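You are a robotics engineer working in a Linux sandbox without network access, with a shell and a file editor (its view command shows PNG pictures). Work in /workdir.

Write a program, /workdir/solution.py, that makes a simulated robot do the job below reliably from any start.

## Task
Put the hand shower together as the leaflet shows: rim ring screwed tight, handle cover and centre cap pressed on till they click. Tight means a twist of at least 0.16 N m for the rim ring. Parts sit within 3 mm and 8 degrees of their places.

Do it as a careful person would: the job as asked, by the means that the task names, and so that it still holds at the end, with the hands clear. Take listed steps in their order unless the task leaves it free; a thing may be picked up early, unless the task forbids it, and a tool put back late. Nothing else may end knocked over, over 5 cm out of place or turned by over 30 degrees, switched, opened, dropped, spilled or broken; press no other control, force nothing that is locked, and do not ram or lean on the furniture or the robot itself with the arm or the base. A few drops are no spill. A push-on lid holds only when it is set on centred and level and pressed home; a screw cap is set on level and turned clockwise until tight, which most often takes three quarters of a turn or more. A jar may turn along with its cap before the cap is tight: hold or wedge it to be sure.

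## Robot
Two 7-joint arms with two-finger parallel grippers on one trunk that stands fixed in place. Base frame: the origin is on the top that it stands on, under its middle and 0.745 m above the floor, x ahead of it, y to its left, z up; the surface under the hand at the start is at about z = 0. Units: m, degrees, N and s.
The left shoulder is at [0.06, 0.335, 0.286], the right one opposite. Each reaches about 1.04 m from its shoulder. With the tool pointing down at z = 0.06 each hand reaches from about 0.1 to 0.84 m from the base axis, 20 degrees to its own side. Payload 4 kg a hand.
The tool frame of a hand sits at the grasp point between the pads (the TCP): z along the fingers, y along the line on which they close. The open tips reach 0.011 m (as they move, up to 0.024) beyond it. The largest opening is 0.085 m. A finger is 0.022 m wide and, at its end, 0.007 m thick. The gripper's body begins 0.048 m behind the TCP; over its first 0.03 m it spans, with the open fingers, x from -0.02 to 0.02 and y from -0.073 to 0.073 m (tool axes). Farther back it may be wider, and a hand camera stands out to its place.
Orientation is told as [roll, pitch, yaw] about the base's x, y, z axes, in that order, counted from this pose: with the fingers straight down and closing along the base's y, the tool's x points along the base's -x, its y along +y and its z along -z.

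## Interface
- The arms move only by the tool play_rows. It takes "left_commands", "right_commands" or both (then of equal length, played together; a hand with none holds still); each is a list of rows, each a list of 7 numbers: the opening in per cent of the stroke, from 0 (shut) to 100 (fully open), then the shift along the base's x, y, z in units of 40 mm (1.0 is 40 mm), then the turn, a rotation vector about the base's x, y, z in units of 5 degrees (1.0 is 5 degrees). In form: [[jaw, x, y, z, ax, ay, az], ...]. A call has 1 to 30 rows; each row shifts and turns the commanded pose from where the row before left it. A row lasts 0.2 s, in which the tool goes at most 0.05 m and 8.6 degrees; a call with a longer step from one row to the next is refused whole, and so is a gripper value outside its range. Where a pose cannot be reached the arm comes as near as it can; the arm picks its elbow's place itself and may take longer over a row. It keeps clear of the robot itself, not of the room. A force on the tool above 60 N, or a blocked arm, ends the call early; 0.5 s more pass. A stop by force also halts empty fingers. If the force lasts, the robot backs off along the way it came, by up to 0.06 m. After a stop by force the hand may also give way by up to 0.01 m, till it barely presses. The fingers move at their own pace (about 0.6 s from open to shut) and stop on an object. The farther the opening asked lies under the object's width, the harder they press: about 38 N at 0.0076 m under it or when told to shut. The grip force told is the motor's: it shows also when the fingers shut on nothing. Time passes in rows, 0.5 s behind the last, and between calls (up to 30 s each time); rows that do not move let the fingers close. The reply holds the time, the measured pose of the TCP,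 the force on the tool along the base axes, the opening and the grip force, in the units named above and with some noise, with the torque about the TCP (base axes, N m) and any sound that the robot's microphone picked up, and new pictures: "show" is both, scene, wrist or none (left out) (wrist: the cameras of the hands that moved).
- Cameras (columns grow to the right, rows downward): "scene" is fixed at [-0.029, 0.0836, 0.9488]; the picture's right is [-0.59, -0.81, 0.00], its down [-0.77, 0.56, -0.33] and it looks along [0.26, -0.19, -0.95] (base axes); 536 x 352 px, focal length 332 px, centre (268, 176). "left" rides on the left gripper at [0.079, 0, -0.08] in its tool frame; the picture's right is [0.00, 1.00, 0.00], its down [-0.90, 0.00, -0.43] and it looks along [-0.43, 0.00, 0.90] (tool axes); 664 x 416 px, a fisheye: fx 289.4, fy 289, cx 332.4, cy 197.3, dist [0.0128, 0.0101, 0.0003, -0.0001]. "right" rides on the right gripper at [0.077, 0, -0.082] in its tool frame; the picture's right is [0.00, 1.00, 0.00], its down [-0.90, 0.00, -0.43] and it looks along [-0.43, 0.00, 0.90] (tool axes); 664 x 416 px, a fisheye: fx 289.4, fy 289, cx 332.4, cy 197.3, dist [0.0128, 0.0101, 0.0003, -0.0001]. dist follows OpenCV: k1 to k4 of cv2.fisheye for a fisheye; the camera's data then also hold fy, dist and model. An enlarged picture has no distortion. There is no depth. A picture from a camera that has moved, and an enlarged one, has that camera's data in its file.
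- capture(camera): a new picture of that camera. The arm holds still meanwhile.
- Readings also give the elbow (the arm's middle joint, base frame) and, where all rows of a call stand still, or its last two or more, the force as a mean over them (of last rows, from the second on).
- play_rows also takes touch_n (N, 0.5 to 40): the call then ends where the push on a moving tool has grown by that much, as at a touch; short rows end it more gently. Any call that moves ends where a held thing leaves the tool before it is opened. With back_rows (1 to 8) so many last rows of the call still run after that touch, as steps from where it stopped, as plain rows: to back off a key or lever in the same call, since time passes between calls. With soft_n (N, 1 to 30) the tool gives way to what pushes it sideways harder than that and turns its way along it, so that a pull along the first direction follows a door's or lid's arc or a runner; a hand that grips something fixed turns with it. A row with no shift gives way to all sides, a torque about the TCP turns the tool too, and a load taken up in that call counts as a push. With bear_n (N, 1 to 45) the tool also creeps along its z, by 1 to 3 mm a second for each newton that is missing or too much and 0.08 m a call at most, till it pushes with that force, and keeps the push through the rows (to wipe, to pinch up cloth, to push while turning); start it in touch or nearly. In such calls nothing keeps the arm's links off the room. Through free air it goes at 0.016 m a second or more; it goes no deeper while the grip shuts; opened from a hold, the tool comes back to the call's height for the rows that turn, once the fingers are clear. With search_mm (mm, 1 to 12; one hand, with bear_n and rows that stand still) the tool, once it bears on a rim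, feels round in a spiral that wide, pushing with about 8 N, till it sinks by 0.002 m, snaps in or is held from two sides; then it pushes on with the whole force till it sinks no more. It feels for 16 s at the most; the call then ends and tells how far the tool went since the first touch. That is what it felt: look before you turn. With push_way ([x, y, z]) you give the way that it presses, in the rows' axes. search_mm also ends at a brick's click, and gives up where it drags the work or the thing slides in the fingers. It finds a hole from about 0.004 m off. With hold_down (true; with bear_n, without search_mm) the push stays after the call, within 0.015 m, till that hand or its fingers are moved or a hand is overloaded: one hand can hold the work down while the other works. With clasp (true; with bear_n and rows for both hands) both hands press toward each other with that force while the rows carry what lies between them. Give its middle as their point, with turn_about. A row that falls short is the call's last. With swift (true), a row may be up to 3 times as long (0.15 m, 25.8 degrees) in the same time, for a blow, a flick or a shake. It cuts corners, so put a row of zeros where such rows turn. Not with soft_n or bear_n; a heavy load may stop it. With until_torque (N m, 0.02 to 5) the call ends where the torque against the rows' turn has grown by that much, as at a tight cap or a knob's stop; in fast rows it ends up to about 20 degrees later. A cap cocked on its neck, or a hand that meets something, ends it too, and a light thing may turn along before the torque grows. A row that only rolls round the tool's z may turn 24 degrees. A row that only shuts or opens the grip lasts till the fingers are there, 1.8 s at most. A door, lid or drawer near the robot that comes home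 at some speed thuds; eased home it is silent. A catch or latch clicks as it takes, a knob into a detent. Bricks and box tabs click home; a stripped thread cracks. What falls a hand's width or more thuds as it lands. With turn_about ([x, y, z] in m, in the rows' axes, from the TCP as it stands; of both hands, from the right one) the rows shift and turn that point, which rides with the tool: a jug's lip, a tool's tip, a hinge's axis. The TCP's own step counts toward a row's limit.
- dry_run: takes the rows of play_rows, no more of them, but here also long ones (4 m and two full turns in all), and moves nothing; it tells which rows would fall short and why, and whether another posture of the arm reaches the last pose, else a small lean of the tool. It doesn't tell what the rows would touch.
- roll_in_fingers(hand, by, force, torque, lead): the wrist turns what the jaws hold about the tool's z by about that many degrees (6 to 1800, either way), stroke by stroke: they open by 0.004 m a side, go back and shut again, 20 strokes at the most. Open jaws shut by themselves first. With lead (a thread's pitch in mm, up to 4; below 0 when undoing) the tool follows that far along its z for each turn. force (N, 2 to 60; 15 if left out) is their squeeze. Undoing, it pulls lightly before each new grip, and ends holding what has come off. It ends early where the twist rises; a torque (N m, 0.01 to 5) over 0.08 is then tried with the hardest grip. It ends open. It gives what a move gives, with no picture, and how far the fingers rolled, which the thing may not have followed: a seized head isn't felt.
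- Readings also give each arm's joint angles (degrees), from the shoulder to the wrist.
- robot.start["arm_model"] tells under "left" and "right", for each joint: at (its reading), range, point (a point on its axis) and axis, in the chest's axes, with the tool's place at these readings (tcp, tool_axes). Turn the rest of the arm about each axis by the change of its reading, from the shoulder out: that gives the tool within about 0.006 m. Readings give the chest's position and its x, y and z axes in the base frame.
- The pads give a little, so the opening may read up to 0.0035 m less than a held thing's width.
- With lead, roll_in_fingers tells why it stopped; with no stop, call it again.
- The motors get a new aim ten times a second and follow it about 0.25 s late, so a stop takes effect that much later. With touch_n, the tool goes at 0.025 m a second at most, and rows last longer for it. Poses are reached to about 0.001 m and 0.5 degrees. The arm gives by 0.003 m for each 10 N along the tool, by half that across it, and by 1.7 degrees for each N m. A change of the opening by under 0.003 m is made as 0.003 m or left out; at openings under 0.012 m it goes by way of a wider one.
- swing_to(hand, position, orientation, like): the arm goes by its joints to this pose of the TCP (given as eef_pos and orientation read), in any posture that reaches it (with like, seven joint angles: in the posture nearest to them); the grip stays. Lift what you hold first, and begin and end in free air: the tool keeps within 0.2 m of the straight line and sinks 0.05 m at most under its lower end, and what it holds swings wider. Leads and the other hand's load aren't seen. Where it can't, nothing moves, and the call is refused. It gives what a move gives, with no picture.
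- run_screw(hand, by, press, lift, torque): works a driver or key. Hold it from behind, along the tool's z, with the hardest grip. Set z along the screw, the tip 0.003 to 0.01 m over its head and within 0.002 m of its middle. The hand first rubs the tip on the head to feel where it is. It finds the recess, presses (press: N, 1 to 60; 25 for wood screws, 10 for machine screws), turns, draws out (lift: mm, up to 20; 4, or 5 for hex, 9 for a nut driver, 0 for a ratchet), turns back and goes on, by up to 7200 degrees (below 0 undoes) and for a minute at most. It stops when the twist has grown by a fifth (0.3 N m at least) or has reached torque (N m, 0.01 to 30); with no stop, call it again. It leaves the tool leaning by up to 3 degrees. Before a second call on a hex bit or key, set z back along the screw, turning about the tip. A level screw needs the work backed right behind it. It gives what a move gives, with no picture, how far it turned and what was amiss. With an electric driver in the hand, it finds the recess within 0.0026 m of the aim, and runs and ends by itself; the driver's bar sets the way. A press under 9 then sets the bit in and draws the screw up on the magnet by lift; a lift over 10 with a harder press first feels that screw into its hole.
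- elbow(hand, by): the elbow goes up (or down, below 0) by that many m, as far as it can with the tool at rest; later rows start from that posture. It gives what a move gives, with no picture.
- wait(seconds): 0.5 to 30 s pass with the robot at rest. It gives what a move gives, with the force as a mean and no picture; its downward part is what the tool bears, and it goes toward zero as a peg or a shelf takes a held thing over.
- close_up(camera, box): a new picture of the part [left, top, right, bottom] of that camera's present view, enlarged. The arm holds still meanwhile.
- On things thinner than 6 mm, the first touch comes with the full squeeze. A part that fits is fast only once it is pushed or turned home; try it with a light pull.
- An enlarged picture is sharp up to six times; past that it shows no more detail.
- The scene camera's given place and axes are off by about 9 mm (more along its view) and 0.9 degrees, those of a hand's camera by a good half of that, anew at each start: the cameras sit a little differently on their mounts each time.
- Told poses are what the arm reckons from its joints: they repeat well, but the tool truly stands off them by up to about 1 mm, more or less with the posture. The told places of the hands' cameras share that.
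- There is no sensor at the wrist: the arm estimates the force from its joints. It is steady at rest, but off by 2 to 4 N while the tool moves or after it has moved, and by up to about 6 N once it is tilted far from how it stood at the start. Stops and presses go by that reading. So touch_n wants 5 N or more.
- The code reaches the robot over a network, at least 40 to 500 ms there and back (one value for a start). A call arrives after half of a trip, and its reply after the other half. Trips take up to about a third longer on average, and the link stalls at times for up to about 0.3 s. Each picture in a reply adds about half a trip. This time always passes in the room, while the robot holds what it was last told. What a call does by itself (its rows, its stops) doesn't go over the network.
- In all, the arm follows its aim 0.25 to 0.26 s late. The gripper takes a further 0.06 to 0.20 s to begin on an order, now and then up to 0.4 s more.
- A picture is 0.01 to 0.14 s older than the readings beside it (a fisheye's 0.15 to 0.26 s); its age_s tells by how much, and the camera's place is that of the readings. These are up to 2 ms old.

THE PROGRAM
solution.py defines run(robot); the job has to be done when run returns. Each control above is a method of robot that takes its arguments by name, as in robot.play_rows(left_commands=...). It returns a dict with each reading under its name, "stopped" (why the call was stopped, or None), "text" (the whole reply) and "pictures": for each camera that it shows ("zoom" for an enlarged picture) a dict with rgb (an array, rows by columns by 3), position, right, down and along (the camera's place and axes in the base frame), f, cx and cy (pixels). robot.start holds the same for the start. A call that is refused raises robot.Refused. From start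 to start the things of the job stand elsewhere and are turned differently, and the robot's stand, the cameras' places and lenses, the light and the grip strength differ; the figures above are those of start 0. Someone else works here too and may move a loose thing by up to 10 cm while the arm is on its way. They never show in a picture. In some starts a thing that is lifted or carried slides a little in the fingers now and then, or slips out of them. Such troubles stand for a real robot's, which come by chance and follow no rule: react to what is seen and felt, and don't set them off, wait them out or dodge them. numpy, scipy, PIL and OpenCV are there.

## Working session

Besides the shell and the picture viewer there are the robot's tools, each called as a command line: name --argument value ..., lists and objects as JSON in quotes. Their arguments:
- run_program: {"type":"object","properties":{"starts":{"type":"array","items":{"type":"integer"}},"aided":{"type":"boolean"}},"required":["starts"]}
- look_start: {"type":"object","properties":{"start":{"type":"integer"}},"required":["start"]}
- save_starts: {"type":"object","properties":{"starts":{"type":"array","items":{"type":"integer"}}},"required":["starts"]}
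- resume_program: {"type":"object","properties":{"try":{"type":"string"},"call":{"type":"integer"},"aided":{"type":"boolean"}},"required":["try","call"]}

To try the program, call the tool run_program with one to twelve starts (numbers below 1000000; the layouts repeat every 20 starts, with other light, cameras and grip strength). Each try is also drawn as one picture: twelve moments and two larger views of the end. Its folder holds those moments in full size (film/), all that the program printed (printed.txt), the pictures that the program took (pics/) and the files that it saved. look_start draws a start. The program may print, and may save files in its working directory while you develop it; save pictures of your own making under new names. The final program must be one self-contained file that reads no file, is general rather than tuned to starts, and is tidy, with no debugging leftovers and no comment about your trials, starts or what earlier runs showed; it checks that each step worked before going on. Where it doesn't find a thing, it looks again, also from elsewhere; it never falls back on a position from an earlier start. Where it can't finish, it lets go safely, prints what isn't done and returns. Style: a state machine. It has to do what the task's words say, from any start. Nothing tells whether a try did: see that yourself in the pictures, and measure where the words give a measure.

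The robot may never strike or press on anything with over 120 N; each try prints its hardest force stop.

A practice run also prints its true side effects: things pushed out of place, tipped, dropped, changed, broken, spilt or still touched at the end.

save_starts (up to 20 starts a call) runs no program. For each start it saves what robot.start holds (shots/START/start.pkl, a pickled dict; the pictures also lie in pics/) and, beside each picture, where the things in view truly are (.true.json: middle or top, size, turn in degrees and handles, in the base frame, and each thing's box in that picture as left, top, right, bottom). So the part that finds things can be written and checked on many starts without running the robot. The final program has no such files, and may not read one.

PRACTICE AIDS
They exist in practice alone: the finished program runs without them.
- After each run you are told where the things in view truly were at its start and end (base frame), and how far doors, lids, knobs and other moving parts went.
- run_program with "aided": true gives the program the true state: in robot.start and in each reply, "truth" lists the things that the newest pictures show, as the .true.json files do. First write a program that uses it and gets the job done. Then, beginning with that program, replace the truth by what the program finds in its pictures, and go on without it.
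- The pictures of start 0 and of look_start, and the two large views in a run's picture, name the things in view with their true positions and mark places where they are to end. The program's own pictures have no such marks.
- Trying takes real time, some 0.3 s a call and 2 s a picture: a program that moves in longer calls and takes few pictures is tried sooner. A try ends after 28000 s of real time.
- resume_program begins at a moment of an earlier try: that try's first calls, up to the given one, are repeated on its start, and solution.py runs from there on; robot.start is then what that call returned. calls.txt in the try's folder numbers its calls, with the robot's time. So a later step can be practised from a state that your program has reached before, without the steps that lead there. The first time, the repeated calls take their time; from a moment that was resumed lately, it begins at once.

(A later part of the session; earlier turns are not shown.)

```bash
cd /workdir && ls && wc -l src/*.py
```

```text
__pycache__
build.sh
cal.pkl
collect_old.py
dev.py
ds.py
ed.py
exp
exp.sh
final.py
lib0.py
m1.py
mont.py
op.py
pics
runs
shots
solution.py
src
src_032
start0
t1.py
t10.py
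t11.py
t12.py
t13.py
t14.py
t15.py
t2.py
t3.py
t4.py
t5.py
t6.py
t7.py
t8.py
t9.py
tab.py
v
x1.npy
   44 src/10_core.py
   95 src/20_picture.py
  229 src/30_fit.py
  171 src/40_things.py
  177 src/50_hand.py
  163 src/60_plan.py
  606 src/70_job.py
  147 src/90_dev.py
 1632 total
```

```bash
cd /workdir && cat src/10_core.py src/20_picture.py src/30_fit.py
```

```text
"""Assembles the hand shower on its board, in the order of the leaflet.

Lengths are in metres and angles in degrees. A hand's "heading" is the way in which its camera
sticks out; the fingers close across it. The board's frame has u along the shower's handle and
v toward the leaflet.
"""
import re
from contextlib import suppress
from dataclasses import dataclass, replace
from enum import Enum, auto
from functools import lru_cache
from itertools import product

import cv2
import numpy as np
from scipy.ndimage import map_coordinates
from scipy.optimize import least_squares
from scipy.spatial import ConvexHull
from scipy.spatial.distance import cdist
from scipy.spatial.transform import Rotation

MM = 0.001
UPRIGHT = (0.0, 0.0)


def wrap(angle):
    return (angle + 180.0) % 360.0 - 180.0


def way(angle):
    return np.array([np.cos(np.radians(angle)), np.sin(np.radians(angle))])


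def bearing(vector):
    return float(np.degrees(np.arctan2(vector[1], vector[0])))


def at(xy, z):
    return np.array([xy[0], xy[1], z], float)


def about_z(angle, lean=UPRIGHT):
    """Turned about the vertical, and then leaning by these angles about its own x and y."""
    return Rotation.from_euler('ZYX', [angle, lean[1], lean[0]], degrees=True)


# ---------------------------------------------------------------- pictures

BOARD_COLOUR = np.array([0.315, 0.355, 0.330])


def ramp(value, low, high):
    return np.clip((value - low) / (high - low), 0.0, 1.0)


def shade_of(rgb, name):
    """One aspect of a white-balanced picture, as an image with one or more channels."""
    r, g, b = np.moveaxis(rgb, -1, 0)
    total = r + g + b + 12.0
    red, green, blue = (r - g) / total, (g - (r + b) / 2) / total, (b - r) / total
    channels = {
        'any': lambda: [np.log(total), 4 * red, 4 * blue],
        'light': lambda: [np.log(total)],
        'grey': lambda: [ramp(np.abs(green) + np.abs(red) / 2, 0.045, 0.015)],
        'board': lambda: [ramp(green, 0.01, 0.035) * ramp(red, 0.0, -0.02)],
        'orange': lambda: [ramp(red, 0.08, 0.19)],
        'red': lambda: [ramp(red, 0.12, 0.30)],
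        'green': lambda: [ramp(green, 0.07, 0.14)],
        'blue': lambda: [ramp(blue - 2 * green, 0.10, 0.26)],
        'sky': lambda: [ramp(blue, 0.025, 0.10) * ramp(green, -0.03, -0.005)],
    }[name]()
    return np.stack(channels, axis=-1).astype(np.float32)


def blurred(image, sigma):
    return cv2.GaussianBlur(image, (0, 0), sigma).reshape(image.shape)


def sample(image, pixels):
    """The image's channels at these (column, row) places; the border continues outward."""
    rows, columns = pixels[..., 1], pixels[..., 0]
    return np.stack([map_coordinates(image[..., c], [rows, columns], order=1, mode='nearest')
                     for c in range(image.shape[2])], axis=-1)


def edge_field(shade, sigma, signed):
    """Per pixel a vector up to 1 long: down the slope if signed, else at twice the slope's angle."""
    down, right = np.gradient(blurred(shade, sigma) * sigma, axis=(0, 1))
    power = (right ** 2 + down ** 2).sum(axis=2, keepdims=True)
    if signed:
        return -np.concatenate([right, down], axis=2) / np.sqrt(power + 0.06 ** 2)
    parts = [(right ** 2 - down ** 2).sum(axis=2), (2 * right * down).sum(axis=2)]
    return np.stack(parts, axis=-1) / (power + 0.025 ** 2)


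class Picture:
    """A picture with its camera. `mount` corrects the told place and axes, `tint` the colours."""

    def __init__(self, data, mount=None, tint=None):
        self.rgb = np.asarray(data['rgb'])
        self.f, self.fy = data['f'], data.get('fy') or data['f']
        self.cx, self.cy = data['cx'], data['cy']
        self.dist = data['dist'] if data.get('model') == 'fisheye' else None
        self.told_place = np.array(data['position'], float)
        self.told_axes = np.array([data['right'], data['down'], data['along']], float).T
        self.tint = np.ones(3) if tint is None else tint
        self.shades = {}
        self.correct(mount)

    def correct(self, mount):
        mount = np.zeros(6) if mount is None else mount
        self.place = self.told_place + self.told_axes @ mount[:3]
        self.axes = self.told_axes @ Rotation.from_rotvec(mount[3:]).as_matrix()

    def project(self, points):
        x, y, z = np.moveaxis((points - self.place) @ self.axes, -1, 0)
        if self.dist is None:
            scale = 1.0 / np.maximum(z, 1e-6)
        else:
            radius = np.hypot(x, y) + 1e-12
            angle = np.arctan2(radius, z)
            scale = angle * (1 + sum(k * angle ** (2 * i + 2) for i, k in enumerate(self.dist))) / radius
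        return np.stack([self.cx + self.f * x * scale, self.cy + self.fy * y * scale], axis=-1)

    def shows(self, pixels):
        return ((pixels >= 1) & (pixels <= np.array(self.rgb.shape[1::-1]) - 2)).all(axis=-1)

    def scale(self, point):
        """Pixels per metre, across the line of sight, at this point."""
        ends = self.project(np.array([point, point + MM * self.axes[:, 0]]))
        return float(np.linalg.norm(ends[1] - ends[0])) / MM

    def colours(self, points):
        return sample(self.rgb.astype(np.float32), self.project(points)) * self.tint

    def shade(self, name):
        if name not in self.shades:
            self.shades[name] = shade_of(blurred(self.rgb.astype(np.float32), 0.8) * self.tint, name)
        return self.shades[name]


# ---------------------------------------------------------------- fitting shapes to pictures

@dataclass(frozen=True)
class Pose:
    centre: np.ndarray
    turn: Rotation

    @staticmethod
    def flat(xy, z, yaw=0.0):
        return Pose(at(xy, z), about_z(yaw))

    @property
    def yaw(self):
        return bearing(self.turn.apply([1.0, 0.0, 0.0]))

    @property
    def up(self):
        return self.turn.apply([0.0, 0.0, 1.0])

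    @property
    def tilt(self):
        return float(np.degrees(np.arccos(np.clip(self.up[2], -1.0, 1.0))))

    def carry(self, points):
        return self.centre + points @ self.turn.as_matrix().T

    def local(self, points):
        return (points - self.centre) @ self.turn.as_matrix()

    def xy(self, u, v):
        return self.carry(np.array([u, v, 0.0]) * MM)[:2]

    def nudged(self, change, frame):
        """Shifted by change[:3] and turned by change[3:] (degrees), both in the axes of `frame`."""
        return Pose(self.centre + frame.apply(change[:3]),
                    Rotation.from_rotvec(frame.apply(change[3:]), degrees=True) * self.turn)


@dataclass(frozen=True)
class Circle:
    """A level circle (mm). With `side` 1 or -1, only the half toward or away from the camera."""
    radius: float
    height: float
    shade: str = 'any'
    side: int = 0
    inward: bool = False

    def trace(self, eye):
        angles = np.linspace(0.0, 2 * np.pi, int(np.clip(4 * self.radius, 32, 90)), endpoint=False)
        out = np.stack([np.cos(angles), np.sin(angles), 0 * angles], axis=1)
        points = (self.radius * out + [0.0, 0.0, self.height]) * MM
        sight = eye - points
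        facing = (out * sight).sum(axis=1) / np.linalg.norm(sight, axis=1)
        keep = self.side * facing >= 0.05 * abs(self.side)
        return points[keep], np.cross([0.0, 0.0, -1.0 if self.inward else 1.0], out[keep])


@dataclass(frozen=True)
class Line:
    """A straight edge (mm); its shade falls toward its right."""
    start: tuple
    end: tuple
    shade: str = 'any'
    count: int = 30

    def trace(self, eye):
        points = np.linspace(self.start, self.end, self.count) * MM
        return points, np.tile((points[-1] - points[0]) / np.linalg.norm(points[-1] - points[0]), (self.count, 1))


@dataclass(frozen=True)
class Outline:
    """The silhouette of the convex body with these corners (mm)."""
    corners: np.ndarray
    shade: str
    count: int = 140

    def trace(self, eye):
        corners = self.corners * MM
        back = eye / np.linalg.norm(eye)
        right = np.cross([0.3, 0.9, 0.1], back)
        right /= np.linalg.norm(right)
        rays = corners - eye
        flat = rays @ np.stack([right, np.cross(back, right)], axis=1) / -(rays @ back)[:, None]
        order = ConvexHull(flat).vertices
        loop = np.append(order, order[0])
        run = np.append(0.0, np.cumsum(np.linalg.norm(np.diff(flat[loop], axis=0), axis=1)))
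        stops = (np.arange(self.count) + 0.5) / self.count * run[-1]
        side = np.searchsorted(run, stops) - 1
        along = np.diff(corners[loop], axis=0)[side]
        share = (stops - run[side]) / np.diff(run)[side]
        return corners[loop][side] + share[:, None] * along, along / np.linalg.norm(along, axis=1, keepdims=True)


def drum(radius, low, high, axis=2):
    """Corners (mm) of a cylinder along the given axis."""
    angles = np.linspace(0.0, 2 * np.pi, 48, endpoint=False)
    ends = [np.stack([radius * np.cos(angles), radius * np.sin(angles), 0 * angles + h], axis=1) for h in (low, high)]
    return np.roll(np.vstack(ends), axis - 2, axis=1)


def traced(picture, edge, pose):
    """An edge's points in the shape's frame, their pixels, and its outward normals in the picture."""
    points, tangents = edge.trace(pose.local(picture.place))
    pixels = picture.project(pose.carry(points))
    step = picture.project(pose.carry(points + 1e-5 * tangents)) - pixels
    normals = np.stack([-step[:, 1], step[:, 0]], axis=1) / (np.linalg.norm(step, axis=1, keepdims=True) + 1e-12)
    return points, pixels, normals


def keyed(normals, shade):
    """The normals in the form of that shade's edge field."""
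    if shade != 'any':
        return normals
    return np.stack([normals[:, 0] ** 2 - normals[:, 1] ** 2, 2 * normals.prod(axis=1)], axis=1)


def sweep(pictures, shape, poses, reach, pitch):
    """The pose that lies best on the pictures' edges, among `poses` shifted over a level grid (mm)."""
    ticks = np.arange(-round(reach / pitch), round(reach / pitch) + 1) * pitch * MM
    shifts = np.stack([*np.meshgrid(ticks, ticks), np.zeros((len(ticks), len(ticks)))], axis=-1).reshape(-1, 3)
    score = np.zeros((len(poses), len(shifts)))
    for picture in pictures:
        sigma = max(1.0, 0.7 * pitch * MM * picture.scale(poses[0].centre))
        fields = {name: edge_field(picture.shade(name), sigma, name != 'any') for name in {e.shade for e in shape}}
        limit = np.array(picture.rgb.shape[1::-1]) - 1
        for (index, pose), edge in product(enumerate(poses), shape):
            points, _, normals = traced(picture, edge, pose)
            pixels = picture.project(pose.carry(points[::2])[None] + shifts[:, None])
            column, row = np.moveaxis(np.clip(np.rint(pixels), 0, limit).astype(int), -1, 0)
            agreement = (fields[edge.shade][row, column] * keyed(normals[::2], edge.shade)).sum(axis=2)
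            score[index] += (agreement * picture.shows(pixels)).sum(axis=1)
    index, shift = np.unravel_index(score.argmax(), score.shape)
    return Pose(poses[index].centre + shifts[shift], poses[index].turn)


@dataclass
class Match:
    """Points of a shape, and the edges of one picture that were found across from them."""
    picture: Picture
    points: np.ndarray
    normals: np.ndarray
    targets: np.ndarray
    weights: np.ndarray
    scale: float

    def misses(self, pose):
        pixels = self.picture.project(pose.carry(self.points))
        return ((pixels - self.targets) * self.normals).sum(axis=1) / self.scale


def match(picture, shape, pose, reach):
    scale = picture.scale(pose.centre)
    sigma = max(0.8, 0.15 * MM * scale)
    steps = np.arange(-np.ceil(2 * reach * scale) - 2, np.ceil(2 * reach * scale) + 3) / 2
    smooth = {name: blurred(picture.shade(name), sigma) for name in {e.shade for e in shape}}
    found = []
    for edge in shape:
        points, pixels, normals = traced(picture, edge, pose)
        profile = sample(smooth[edge.shade], pixels[:, None] + steps[None, :, None] * normals[:, None])
        slope = np.gradient(profile, axis=1) * 2 * np.hypot(sigma, 1.5)
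        strength = np.linalg.norm(slope, axis=2) if edge.shade == 'any' else np.maximum(-slope[..., 0], 0.0)
        peaked = (strength[:, 1:-1] >= strength[:, :-2]) & (strength[:, 1:-1] > strength[:, 2:])
        merit = peaked * np.sqrt(strength[:, 1:-1]) * np.exp(-0.5 * (steps[1:-1] / (0.8 * reach * scale)) ** 2)
        index, rows = merit.argmax(axis=1) + 1, np.arange(len(points))
        before, peak, after = (strength[rows, index + k] for k in (-1, 0, 1))
        offset = steps[index] + np.clip(0.25 * (after - before) / (2 * peak - before - after + 1e-9), -0.5, 0.5)
        weights = ramp(peak, 0.012, 0.05) * (merit.max(axis=1) > 0) * picture.shows(pixels)
        found.append((points, normals, pixels + offset[:, None] * normals, weights))
    return Match(picture, *(np.concatenate(column) for column in zip(*found)), scale)


@dataclass
class Sighting:
    pose: Pose
    support: float
    matches: list


def settle(pictures, shape, start, spread, reaches=(1.2, 0.7, 0.5), frame=Rotation.identity()):
    """Fits the pose to the edges. `spread` (mm and degrees) is how far each of its six parts may give."""
    spread = np.array(spread, float) * [MM, MM, MM, 1.0, 1.0, 1.0]
    free = spread > 0
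    give = np.zeros(free.sum())

    def posed(values):
        change = np.zeros(6)
        change[free] = values * spread[free]
        return start.nudged(change, frame)

    for reach in reaches:
        matches = [match(picture, shape, posed(give), reach * MM) for picture in pictures]

        def misfit(values):
            pose = posed(values)
            return np.concatenate([m.misses(pose) * m.weights / (0.3 * reach * MM) for m in matches] + [values])

        give = least_squares(misfit, give, loss='cauchy', max_nfev=15).x
    pose = posed(give)
    close = [m.weights * (np.abs(m.misses(pose)) < max(0.35 * MM, 0.8 / m.scale)) for m in matches]
    return Sighting(pose, float(np.concatenate(close).mean()), matches)


def along_sight(picture, pose, distances):
    """The pose moved nearer and farther (mm) along the camera's line of sight."""
    sight = (pose.centre - picture.place) / np.linalg.norm(pose.centre - picture.place)
    return [Pose(pose.centre + sight * distance * MM, pose.turn) for distance in distances]


def bundle(pictures, shape, pose):
    """The camera's mount and the shape's level place that agree best with all pictures."""
    matches = []
    for picture in pictures:
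        rough = sweep([picture], shape, along_sight(picture, pose, range(-15, 16, 3)), 20, 0.8)
        rough = sweep([picture], shape, along_sight(picture, rough, range(-3, 4)), 1.2, 0.2)
        matches += settle([picture], shape, rough, (2, 2, 2, 0, 0, 0), (0.5, 0.4)).matches

    def misfit(values):
        for picture in pictures:
            picture.correct(values[:6])
        placed = Pose(pose.centre + at(values[6:], 0.0), pose.turn)
        return np.concatenate([m.misses(placed) * m.weights / MM for m in matches]
                              + [values[:3] / (4 * MM), values[3:6] / np.radians(0.5)])

    values = least_squares(misfit, np.zeros(8), loss='soft_l1', x_scale=MM).x
    misfit(values)
    return values[:6], settle(pictures, shape, Pose(pose.centre + at(values[6:], 0.0), pose.turn), (1, 1, 0, 0, 0, 0), (0.5,))
```

```bash
cd /workdir && cat src/40_things.py src/50_hand.py
```

```text
# ---------------------------------------------------------------- the things (mm)

def disc_patch(inner, outer, height):
    angles = np.linspace(0.0, 2 * np.pi, 24, endpoint=False)
    return np.array([[r * np.cos(a), r * np.sin(a), height] for r in np.linspace(inner, outer, 4) for a in angles]) * MM


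def bar_patch(length, width, height):
    return np.array([[u, v, height] for u in np.linspace(-length, length, 24) for v in np.linspace(-width, width, 5)]) * MM


def slab(length, profile):
    return np.array([[u, side * v, z] for u in (-length, length) for side in (-1, 1) for v, z in profile], float)


@dataclass(frozen=True, eq=False)
class Kind:
    """A thing: how it looks, how it is held and where it belongs. Heights are those of its middle."""
    name: str
    shape: tuple            # its edges
    patch: np.ndarray       # points of its top ...
    shade: str              # ... which have this shade
    sure: float = 0.0       # the share of its edges that a good fit finds
    size: tuple = (0, 0, 0)
    depth: float = 0.0      # how far below its middle the fingertips go
    entry: float = 0.0      # the height at which it can first meet the body
    entered: float = 0.0    # below this it has found its way in
    seat: float = 0.0
    probe: float = 0.0      # the opening at which the fingertips feel its top
    shaded: tuple = ()      # its edges in the shadow of the hand, where they differ

    @property
    def long(self):
        return self.size[0] > self.size[1]


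BOARD = Kind('board', (Outline(slab(290, [(125, -0.1), (125, 0)]), 'board'),), bar_patch(270, 110, 0), 'board')
CARTRIDGE = Kind(
    'bead cartridge',
    (Outline(drum(8.45, 32, 39.3, axis=0), 'orange', 60), Outline(drum(8.45, -39.3, -32, axis=0), 'orange', 60),
     Outline(drum(7.5, -39.3, 39.3, axis=0), 'orange', 40)),
    bar_patch(37, 4, 7), 'orange', sure=0.45, size=(79, 17, 17), depth=4.0, entry=44.0, entered=29.0, seat=24.5)
COVER = Kind(
    'handle cover', (Outline(slab(40, [(12.7, 3.5), (11.7, 6), (9.7, 7)]), 'sky'),),
    bar_patch(36, 8, 7), 'sky', sure=0.7, size=(81, 26, 14), depth=4.0, entry=42.5, entered=33.0, seat=30.0)
WHEEL = Kind(
    'swirl wheel',
    (Outline(drum(23, -4, 3.6), 'blue'), Circle(21, 4, 'light', inward=True), Circle(4.8, 4, 'light', inward=True)),
    disc_patch(7, 20, 3), 'blue', sure=0.6, size=(46, 46, 8), depth=1.2, entry=58.5, entered=51.0, seat=22.0, probe=12.5)
SPREADER = Kind(
    'spreader plate',
    (Outline(drum(23.05, -3.6, 4), 'green'), Circle(23.1, 4, side=1), Circle(4.7, 3.8, 'light', inward=True)),
    disc_patch(7, 21, 4), 'green', sure=0.7, size=(46, 46, 8), depth=1.2, entry=58.5, entered=51.0, seat=30.0, probe=12.5)
NOZZLE = Kind(
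    'nozzle plate', (Circle(22.95, 6), Circle(21.25, 6), Circle(7.25, 6), Circle(4.5, 5, 'light', inward=True)),
    disc_patch(7, 20, 6), 'grey', sure=0.7, size=(46, 46, 12), depth=3.0, entry=60.5, entered=53.0, seat=40.0, probe=16.0)
SEAL = Kind(
    'rim seal', (Outline(drum(30, -1, 1.4), 'red'), Circle(27, 0.5, 'red', inward=True)),
    disc_patch(28.2, 28.8, 1.5), 'orange', sure=0.6, size=(59, 59, 4), depth=2.3, entry=50.0, entered=51.0, seat=34.0)
RING = Kind(
    'rim ring', (Circle(20.8, 6.3), Circle(28.3, 6.5), Circle(29.75, 4.3), Circle(29.8, -6.5, side=1)),
    disc_patch(22.5, 27, 6.5), 'grey', sure=0.65, size=(60, 60, 13), depth=3.0, entry=52.5, entered=49.0, seat=43.0, probe=43.0)
CAP = Kind(
    'centre cap', (Circle(9.05, 4.1, 'light'), Circle(9.1, -5.8, side=1)),
    disc_patch(1, 6, 5), 'grey', sure=0.8, size=(18, 18, 12), depth=3.0, entry=60.5, entered=56.0, seat=53.0,
    shaded=(Circle(9.05, 4.1), Circle(9.1, -5.8, side=1)))
PARTS = (CARTRIDGE, COVER, WHEEL, SPREADER, NOZZLE, SEAL, RING, CAP)

# The body's frame lies in the middle of the cup's rim, with the board's axes.
BOARD_TOP, RIM_TOP, WALL_TOP, STAND_TOP = 12 * MM, 44 * MM, 22 * MM, 22 * MM
CUP_ON_BOARD, STAND_ON_BOARD, CHANNEL_ON_BODY = (-35, -20), (-225, -45), (96.3, 0)
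SEAL_WALL_RADIUS, SEAL_WALL = 27.1 * MM, 4.5 * MM
POST = (Circle(4.03, 8.8, 'light'), Circle(2.85, 10.5))
OPEN_CUP = POST + (Circle(23.9, -1.2, 'light', inward=True), Circle(24.8, 0), Circle(26, 0),
                   Circle(26.85, -1.4, side=-1), Circle(30, -12, side=1))
RINGED_CUP = POST + (Circle(20.8, 5.3), Circle(28.3, 5.5), Circle(29.75, 3.3))
CHANNEL = (tuple(Line((-36, v, 0), (36, v, 0)) for v in (-12.9, -9.8, 9.8, 12.9))
           + tuple(Line((u, v - 0.9, 0), (u, v + 0.9, 0), count=8) for u in (-40.8, 40.8) for v in (-11.35, 11.35)))


def likeness(picture, kind, pose):
    """How well the patch of a thing at this pose has its shade, from 0 to 1."""
    return float(sample(picture.shade(kind.shade), picture.project(pose.carry(kind.patch))).mean())


class Plan(Picture):
    """A level plane as seen from straight above, pieced together from pictures; later ones lie on top."""

    def __init__(self, pictures, frame, half, pitch):
        self.frame, self.pitch = frame, pitch
        self.middle = np.rint(np.array(half) / pitch)
        columns, rows = np.meshgrid(*(np.arange(2 * n + 1) for n in self.middle))
        self.points = frame.carry(np.stack([columns - self.middle[0], self.middle[1] - rows, 0 * rows], axis=-1) * pitch)
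        self.place = frame.centre + [0.0, 0.0, 1000.0]
        self.rgb = np.zeros(self.points.shape, np.float32)
        self.tint, self.shades = np.ones(3), {}
        for picture in pictures:
            shown = picture.shows(picture.project(self.points))
            self.rgb[shown] = picture.colours(self.points[shown])

    def project(self, points):
        return self.middle + self.frame.local(points)[..., :2] * [1.0, -1.0] / self.pitch

    def gather(self, image, pixels, values):
        """At each place, the mean of the image times the values, at these pixels counted from the middle."""
        offsets = np.rint(pixels - self.middle).astype(int)
        size = np.abs(offsets).max()
        total = 0.0
        for channel in range(image.shape[2]):
            kernel = np.zeros((2 * size + 1, 2 * size + 1), np.float32)
            np.add.at(kernel, (offsets[:, 1] + size, offsets[:, 0] + size), values[:, channel])
            total += cv2.filter2D(image[..., channel].astype(np.float32), -1, kernel, borderType=cv2.BORDER_CONSTANT)
        return total / len(pixels)

    def blot(self, kind, allowed):
        """The middle of the largest patch of a thing's shade, however the thing lies. None if there is none."""
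        shade = self.shade(kind.shade)[..., 0] * allowed
        mass = blurred(shade, 0.4 * kind.size[0] * MM / self.pitch)
        peak = self.points[np.unravel_index(mass.argmax(), mass.shape)]
        weights = shade * (np.linalg.norm(self.points - peak, axis=2) < 0.65 * kind.size[0] * MM)
        if weights.sum() * (self.pitch / MM) ** 2 < 0.35 * kind.size[0] * kind.size[2]:
            return None
        return np.tensordot(weights, self.points, 2)[:2] / weights.sum()

    def search(self, kind, yaws, allowed=True, count=3):
        """The likeliest places of a thing, best first, as (score, xy, yaw)."""
        fields = {name: edge_field(self.shade(name), 1.3, name != 'any') for name in {e.shade for e in kind.shape}}
        maps = []
        for yaw in yaws:
            pose = Pose.flat(self.frame.centre, self.frame.centre[2], yaw)
            edges = []
            for edge in kind.shape:
                _, pixels, normals = traced(self, edge, pose)
                if len(pixels):
                    edges.append(self.gather(fields[edge.shade], pixels, keyed(normals, edge.shade)))
            patch = self.gather(self.shade(kind.shade), self.project(pose.carry(kind.patch)), np.ones((len(kind.patch), 1)))
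            maps.append(np.maximum(np.mean(edges, axis=0), 0.0) * patch * allowed)
        score, turned = np.max(maps, axis=0), np.argmax(maps, axis=0)
        found = []
        for _ in range(count):
            place = np.unravel_index(score.argmax(), score.shape)
            found.append((float(score[place]), self.points[place][:2], float(yaws[turned[place]])))
            score[np.linalg.norm(self.points - self.points[place], axis=2) < 25 * MM] = 0.0
        return found


def turned(pose, angles, axis=(0.0, 0.0, 1.0)):
    return [Pose(pose.centre, Rotation.from_rotvec(np.multiply(axis, a), degrees=True) * pose.turn) for a in angles]


def fit_flat(picture, kind, guess, reach=18):
    """Fits a thing that lies level at the guessed height."""
    rough = sweep([picture], kind.shape, turned(guess, range(-12, 13, 3) if kind.long else [0]), reach, 1.0)
    rough = sweep([picture], kind.shape, turned(rough, range(-2, 3) if kind.long else [0]), 3, 0.3)
    return settle([picture], kind.shape, rough, (2, 2, 0, 0, 0, 3 if kind.long else 0), (0.8, 0.5))


def fit_tilted(pictures, kind, guess):
    """Fits a thing at any height and slope, from pictures taken from different places."""
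    if kind.long:
        slopes = [Pose(guess.centre, about_z(guess.yaw + turn, (roll, pitch))) for turn, pitch, roll
                  in product(range(-12, 13, 6), range(-36, 37, 12), (0,) if kind is CARTRIDGE else (0, -40, 40))]
    else:
        slopes = [guess] + [pose for tilt in range(15, 91, 15) for a in np.linspace(0, 360, 6 + tilt // 5, endpoint=False)
                            for pose in turned(guess, [tilt], at(way(a), 0.0))]
    poses = [pose for slope in slopes for pose in along_sight(pictures[0], slope, range(-42, 19, 6))]
    rough = sweep(pictures, kind.shape, poses, 12, 2.0)
    spread = (5, 5, 5, 20 * (kind is COVER), 15, 8) if kind.long else (5, 5, 5, 15, 15, 0)
    return settle(pictures, kind.shape, rough, spread, (3, 2, 1.2, 0.8, 0.5), rough.turn)


# ---------------------------------------------------------------- the hands

STROKE = 85.3 * MM
REACH = (0.243, 0.715)
WRIST = 0.334       # from the fingertips to the wrist
HIGH_Z = 0.36
TRAVEL_Z = 0.105
CLEAR_Z = 0.07
TOUCH = 6.0         # N
TIGHT = 0.4         # N m
PITCH = 2.0         # mm


def tip_length(gap):
    """How far the fingertips reach beyond the TCP at this opening."""
    return np.sqrt(0.0571 ** 2 - (gap / 2 - 0.0049) ** 2) - 0.0322


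class Hand:
    """One arm with the tool pointing down, or leaning. Its `tool` frame has x toward the camera and z up."""

    def __init__(self, robot, side):
        self.robot, self.side = robot, side
        self.sign = 1.0 if side == 'left' else -1.0
        self.shoulder = np.array([0.06, 0.335 * self.sign])
        self.jaw, self.lean = 100.0, UPRIGHT
        self.snapped = False
        self.parked = False
        self.mount, self.tint = None, None
        self.read(robot.start)
        self.resync()
        self.lens = Picture(robot.start['pictures'][side])
        self.eye = self.tool.local(self.lens.place)
        self.eye_axes = self.tool.turn.inv().as_matrix() @ self.lens.axes

    def read(self, reply):
        self.text = reply['text']
        self.place = np.array(reply[self.side + '_eef_pos'], float)
        told = Rotation.from_euler('xyz', reply[self.side + '_orientation'], degrees=True)
        self.turn = told * about_z(180.0)
        self.tool = Pose(self.place, self.turn)
        self.push = reply[self.side + '_contact_force'][2]
        self.gap = reply[self.side + '_finger_gap']
        self.snapped = self.snapped or bool(re.search(r'heard:.*(snap|click)', self.text))

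    def resync(self):
        self.aim, self.aim_turn = self.place.copy(), self.turn

    @property
    def heading(self):
        return self.tool.yaw

    @property
    def tips(self):
        return self.place[2] - tip_length(self.gap)

    def span(self, xy):
        return float(np.linalg.norm(xy[:2] - self.shoulder))

    def azimuth(self, xy):
        return bearing(xy[:2] - self.shoulder)

    def roll(self, xy, heading):
        """The wrist's turn from its middle, where the camera points away from the shoulder."""
        return wrap(heading - self.azimuth(xy))

    def within(self, xy, near=REACH[0], far=REACH[1]):
        """The nearest place that lies in this band around the shoulder."""
        return self.shoulder + np.clip(self.span(xy), near, far) * way(self.azimuth(xy))

    def play(self, poses, **options):
        """Runs through (place, turn) poses, one a row. Returns why it ended early, or None."""
        for first in range(0, len(poses), 30):
            start, rows = self.aim.copy(), []
            for place, turn in poses[first:first + 30]:
                spin = (turn * self.aim_turn.inv()).as_rotvec(degrees=True)
                rows.append([float(x) for x in (self.jaw, *((place - self.aim) / 0.04), *(spin / 5.0))])
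                self.aim, self.aim_turn = np.array(place, float), turn
            reply = self.robot.play_rows(**{self.side + '_commands': rows}, **options)
            self.read(reply)
            line = self.aim - start
            if "lies on the row's line" in self.text and np.linalg.norm(line) > 0:
                line /= np.linalg.norm(line)
                self.aim = start + line * ((self.place - start) @ line)
                return reply['stopped']
            if reply['stopped'] or 'out of reach' in self.text:
                self.resync()
                return reply['stopped'] or 'out of reach'
        return None

    def move(self, xy=None, z=None, heading=None, gap=None, lean=None, step=0.035, rest=0, **options):
        """A straight move that stays clear of the shoulder; the wrist turns the way that keeps it off its limit."""
        goal = at(self.aim if xy is None else xy, self.aim[2] if z is None else z)
        if gap is not None:
            self.jaw = float(np.clip(100.0 * gap / STROKE, 0.0, 100.0))
        if lean is not None:
            self.lean = lean
        angles = self.aim_turn.as_euler('ZYX', degrees=True)
        now, leaning = angles[0], angles[:0:-1]
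        swing, tip = 0.0, self.lean - leaning
        if heading is not None:
            swing = (wrap(self.azimuth(goal) - self.azimuth(self.aim))
                     + self.roll(goal, heading) - self.roll(self.aim, now))
        count = int(max(1, np.ceil(np.linalg.norm(goal - self.aim) / step), np.ceil((abs(swing) + np.abs(tip).sum()) / 8.3)))
        nearest = min(self.span(self.aim), self.span(goal), REACH[0] + 0.02)
        poses = []
        for share in np.arange(1, count + 1) / count:
            place = self.aim + (goal - self.aim) * share
            turn = about_z(now + swing * share, leaning + tip * share)
            poses.append((at(self.within(place, nearest, np.inf), place[2]), turn))
        return self.play(poses + poses[-1:] * rest, **options)

    def arrive(self, xy, z):
        """A short move, repeated with the remaining miss added until the hand is over the place."""
        stop = self.move(xy, z, step=0.012, rest=1)
        for _ in range(4):
            miss = xy - self.place[:2]
            if stop or np.linalg.norm(miss) < 0.25 * MM:
                break
            stop = self.move(self.aim[:2] + miss, rest=1)
        return stop

    def lower(self, z, step=1.5 * MM, force=TOUCH):
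        """Goes down to this height, or till it touches. Returns whether it touched."""
        return bool(self.move(z=z, step=step, touch_n=force))

    def grip(self, gap):
        return self.move(gap=gap, rest=3)

    def screw(self, degrees):
        """Turns what lies between the fingers along the ring's thread. Returns how far they rolled."""
        self.read(self.robot.roll_in_fingers(hand=self.side, by=degrees, force=25.0, torque=TIGHT * (1 + (degrees < 0)),
                                             lead=float(np.copysign(PITCH, degrees))))
        self.resync()
        self.jaw = min(100.0, 100.0 * self.gap / STROKE) * (degrees > 0)
        return abs(float(re.search(r'fingers rolled: (-?[\d.]+)', self.text).group(1)))

    def swing(self, xy, heading):
        """Goes by the joints to a high pose, with the elbow up and in the arm's own plane."""
        span, rise, upper, fore = self.span(xy), HIGH_Z + 0.0235, 0.4208, 0.3143
        far = np.hypot(span, rise)
        elbow = np.degrees(np.arccos(np.clip((far ** 2 - upper ** 2 - fore ** 2) / (2 * upper * fore), -1, 1)))
        lean = np.degrees(np.arctan2(span, rise)
                          - np.arccos(np.clip((far ** 2 + upper ** 2 - fore ** 2) / (2 * upper * far), -1, 1)))
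        like = (-self.sign * self.azimuth(xy), lean, 0.0, elbow, 0.0, 180.0 - lean - elbow,
                -self.sign * self.roll(xy, heading))
        self.read(self.robot.swing_to(hand=self.side, position=[float(x) for x in at(xy, HIGH_Z)],
                                      orientation=[0.0, 0.0, float(wrap(heading + 180.0))],
                                      like=[float(q) for q in like]))
        self.aim, self.aim_turn, self.lean = at(xy, HIGH_Z), about_z(heading), UPRIGHT
        if np.linalg.norm(self.place - self.aim) > 4 * MM:
            self.resync()
        self.parked = False

    def park(self):
        if not self.parked:
            self.move(self.within(self.aim, far=0.6), HIGH_Z)
            outward = 50.0 * self.sign
            self.swing(self.shoulder + 0.32 * way(outward), outward)
            self.parked = True

    def view(self, centre=None, radius=None):
        """A picture of the whole view, or an enlarged one of a ball in the room."""
        if centre is None:
            return Picture(self.robot.capture(camera=self.side)['pictures'][self.side], self.mount, self.tint)
        lens = self.lens
        lens.told_place, lens.told_axes = self.tool.carry(self.eye), self.turn.as_matrix() @ self.eye_axes
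        lens.correct(self.mount)
        middle = lens.project(centre)
        half = max(lens.f * np.arctan(radius / np.linalg.norm(centre - lens.place)), 40.0)
        size = np.array(lens.rgb.shape[1::-1])
        low = np.clip(middle - half, 0, size - 60)
        high = np.clip(middle + half, low + 60, size)
        reply = self.robot.close_up(camera=self.side, box=[int(x) for x in (*low, *high)])
        return Picture(reply['pictures']['zoom'], self.mount, self.tint)
```

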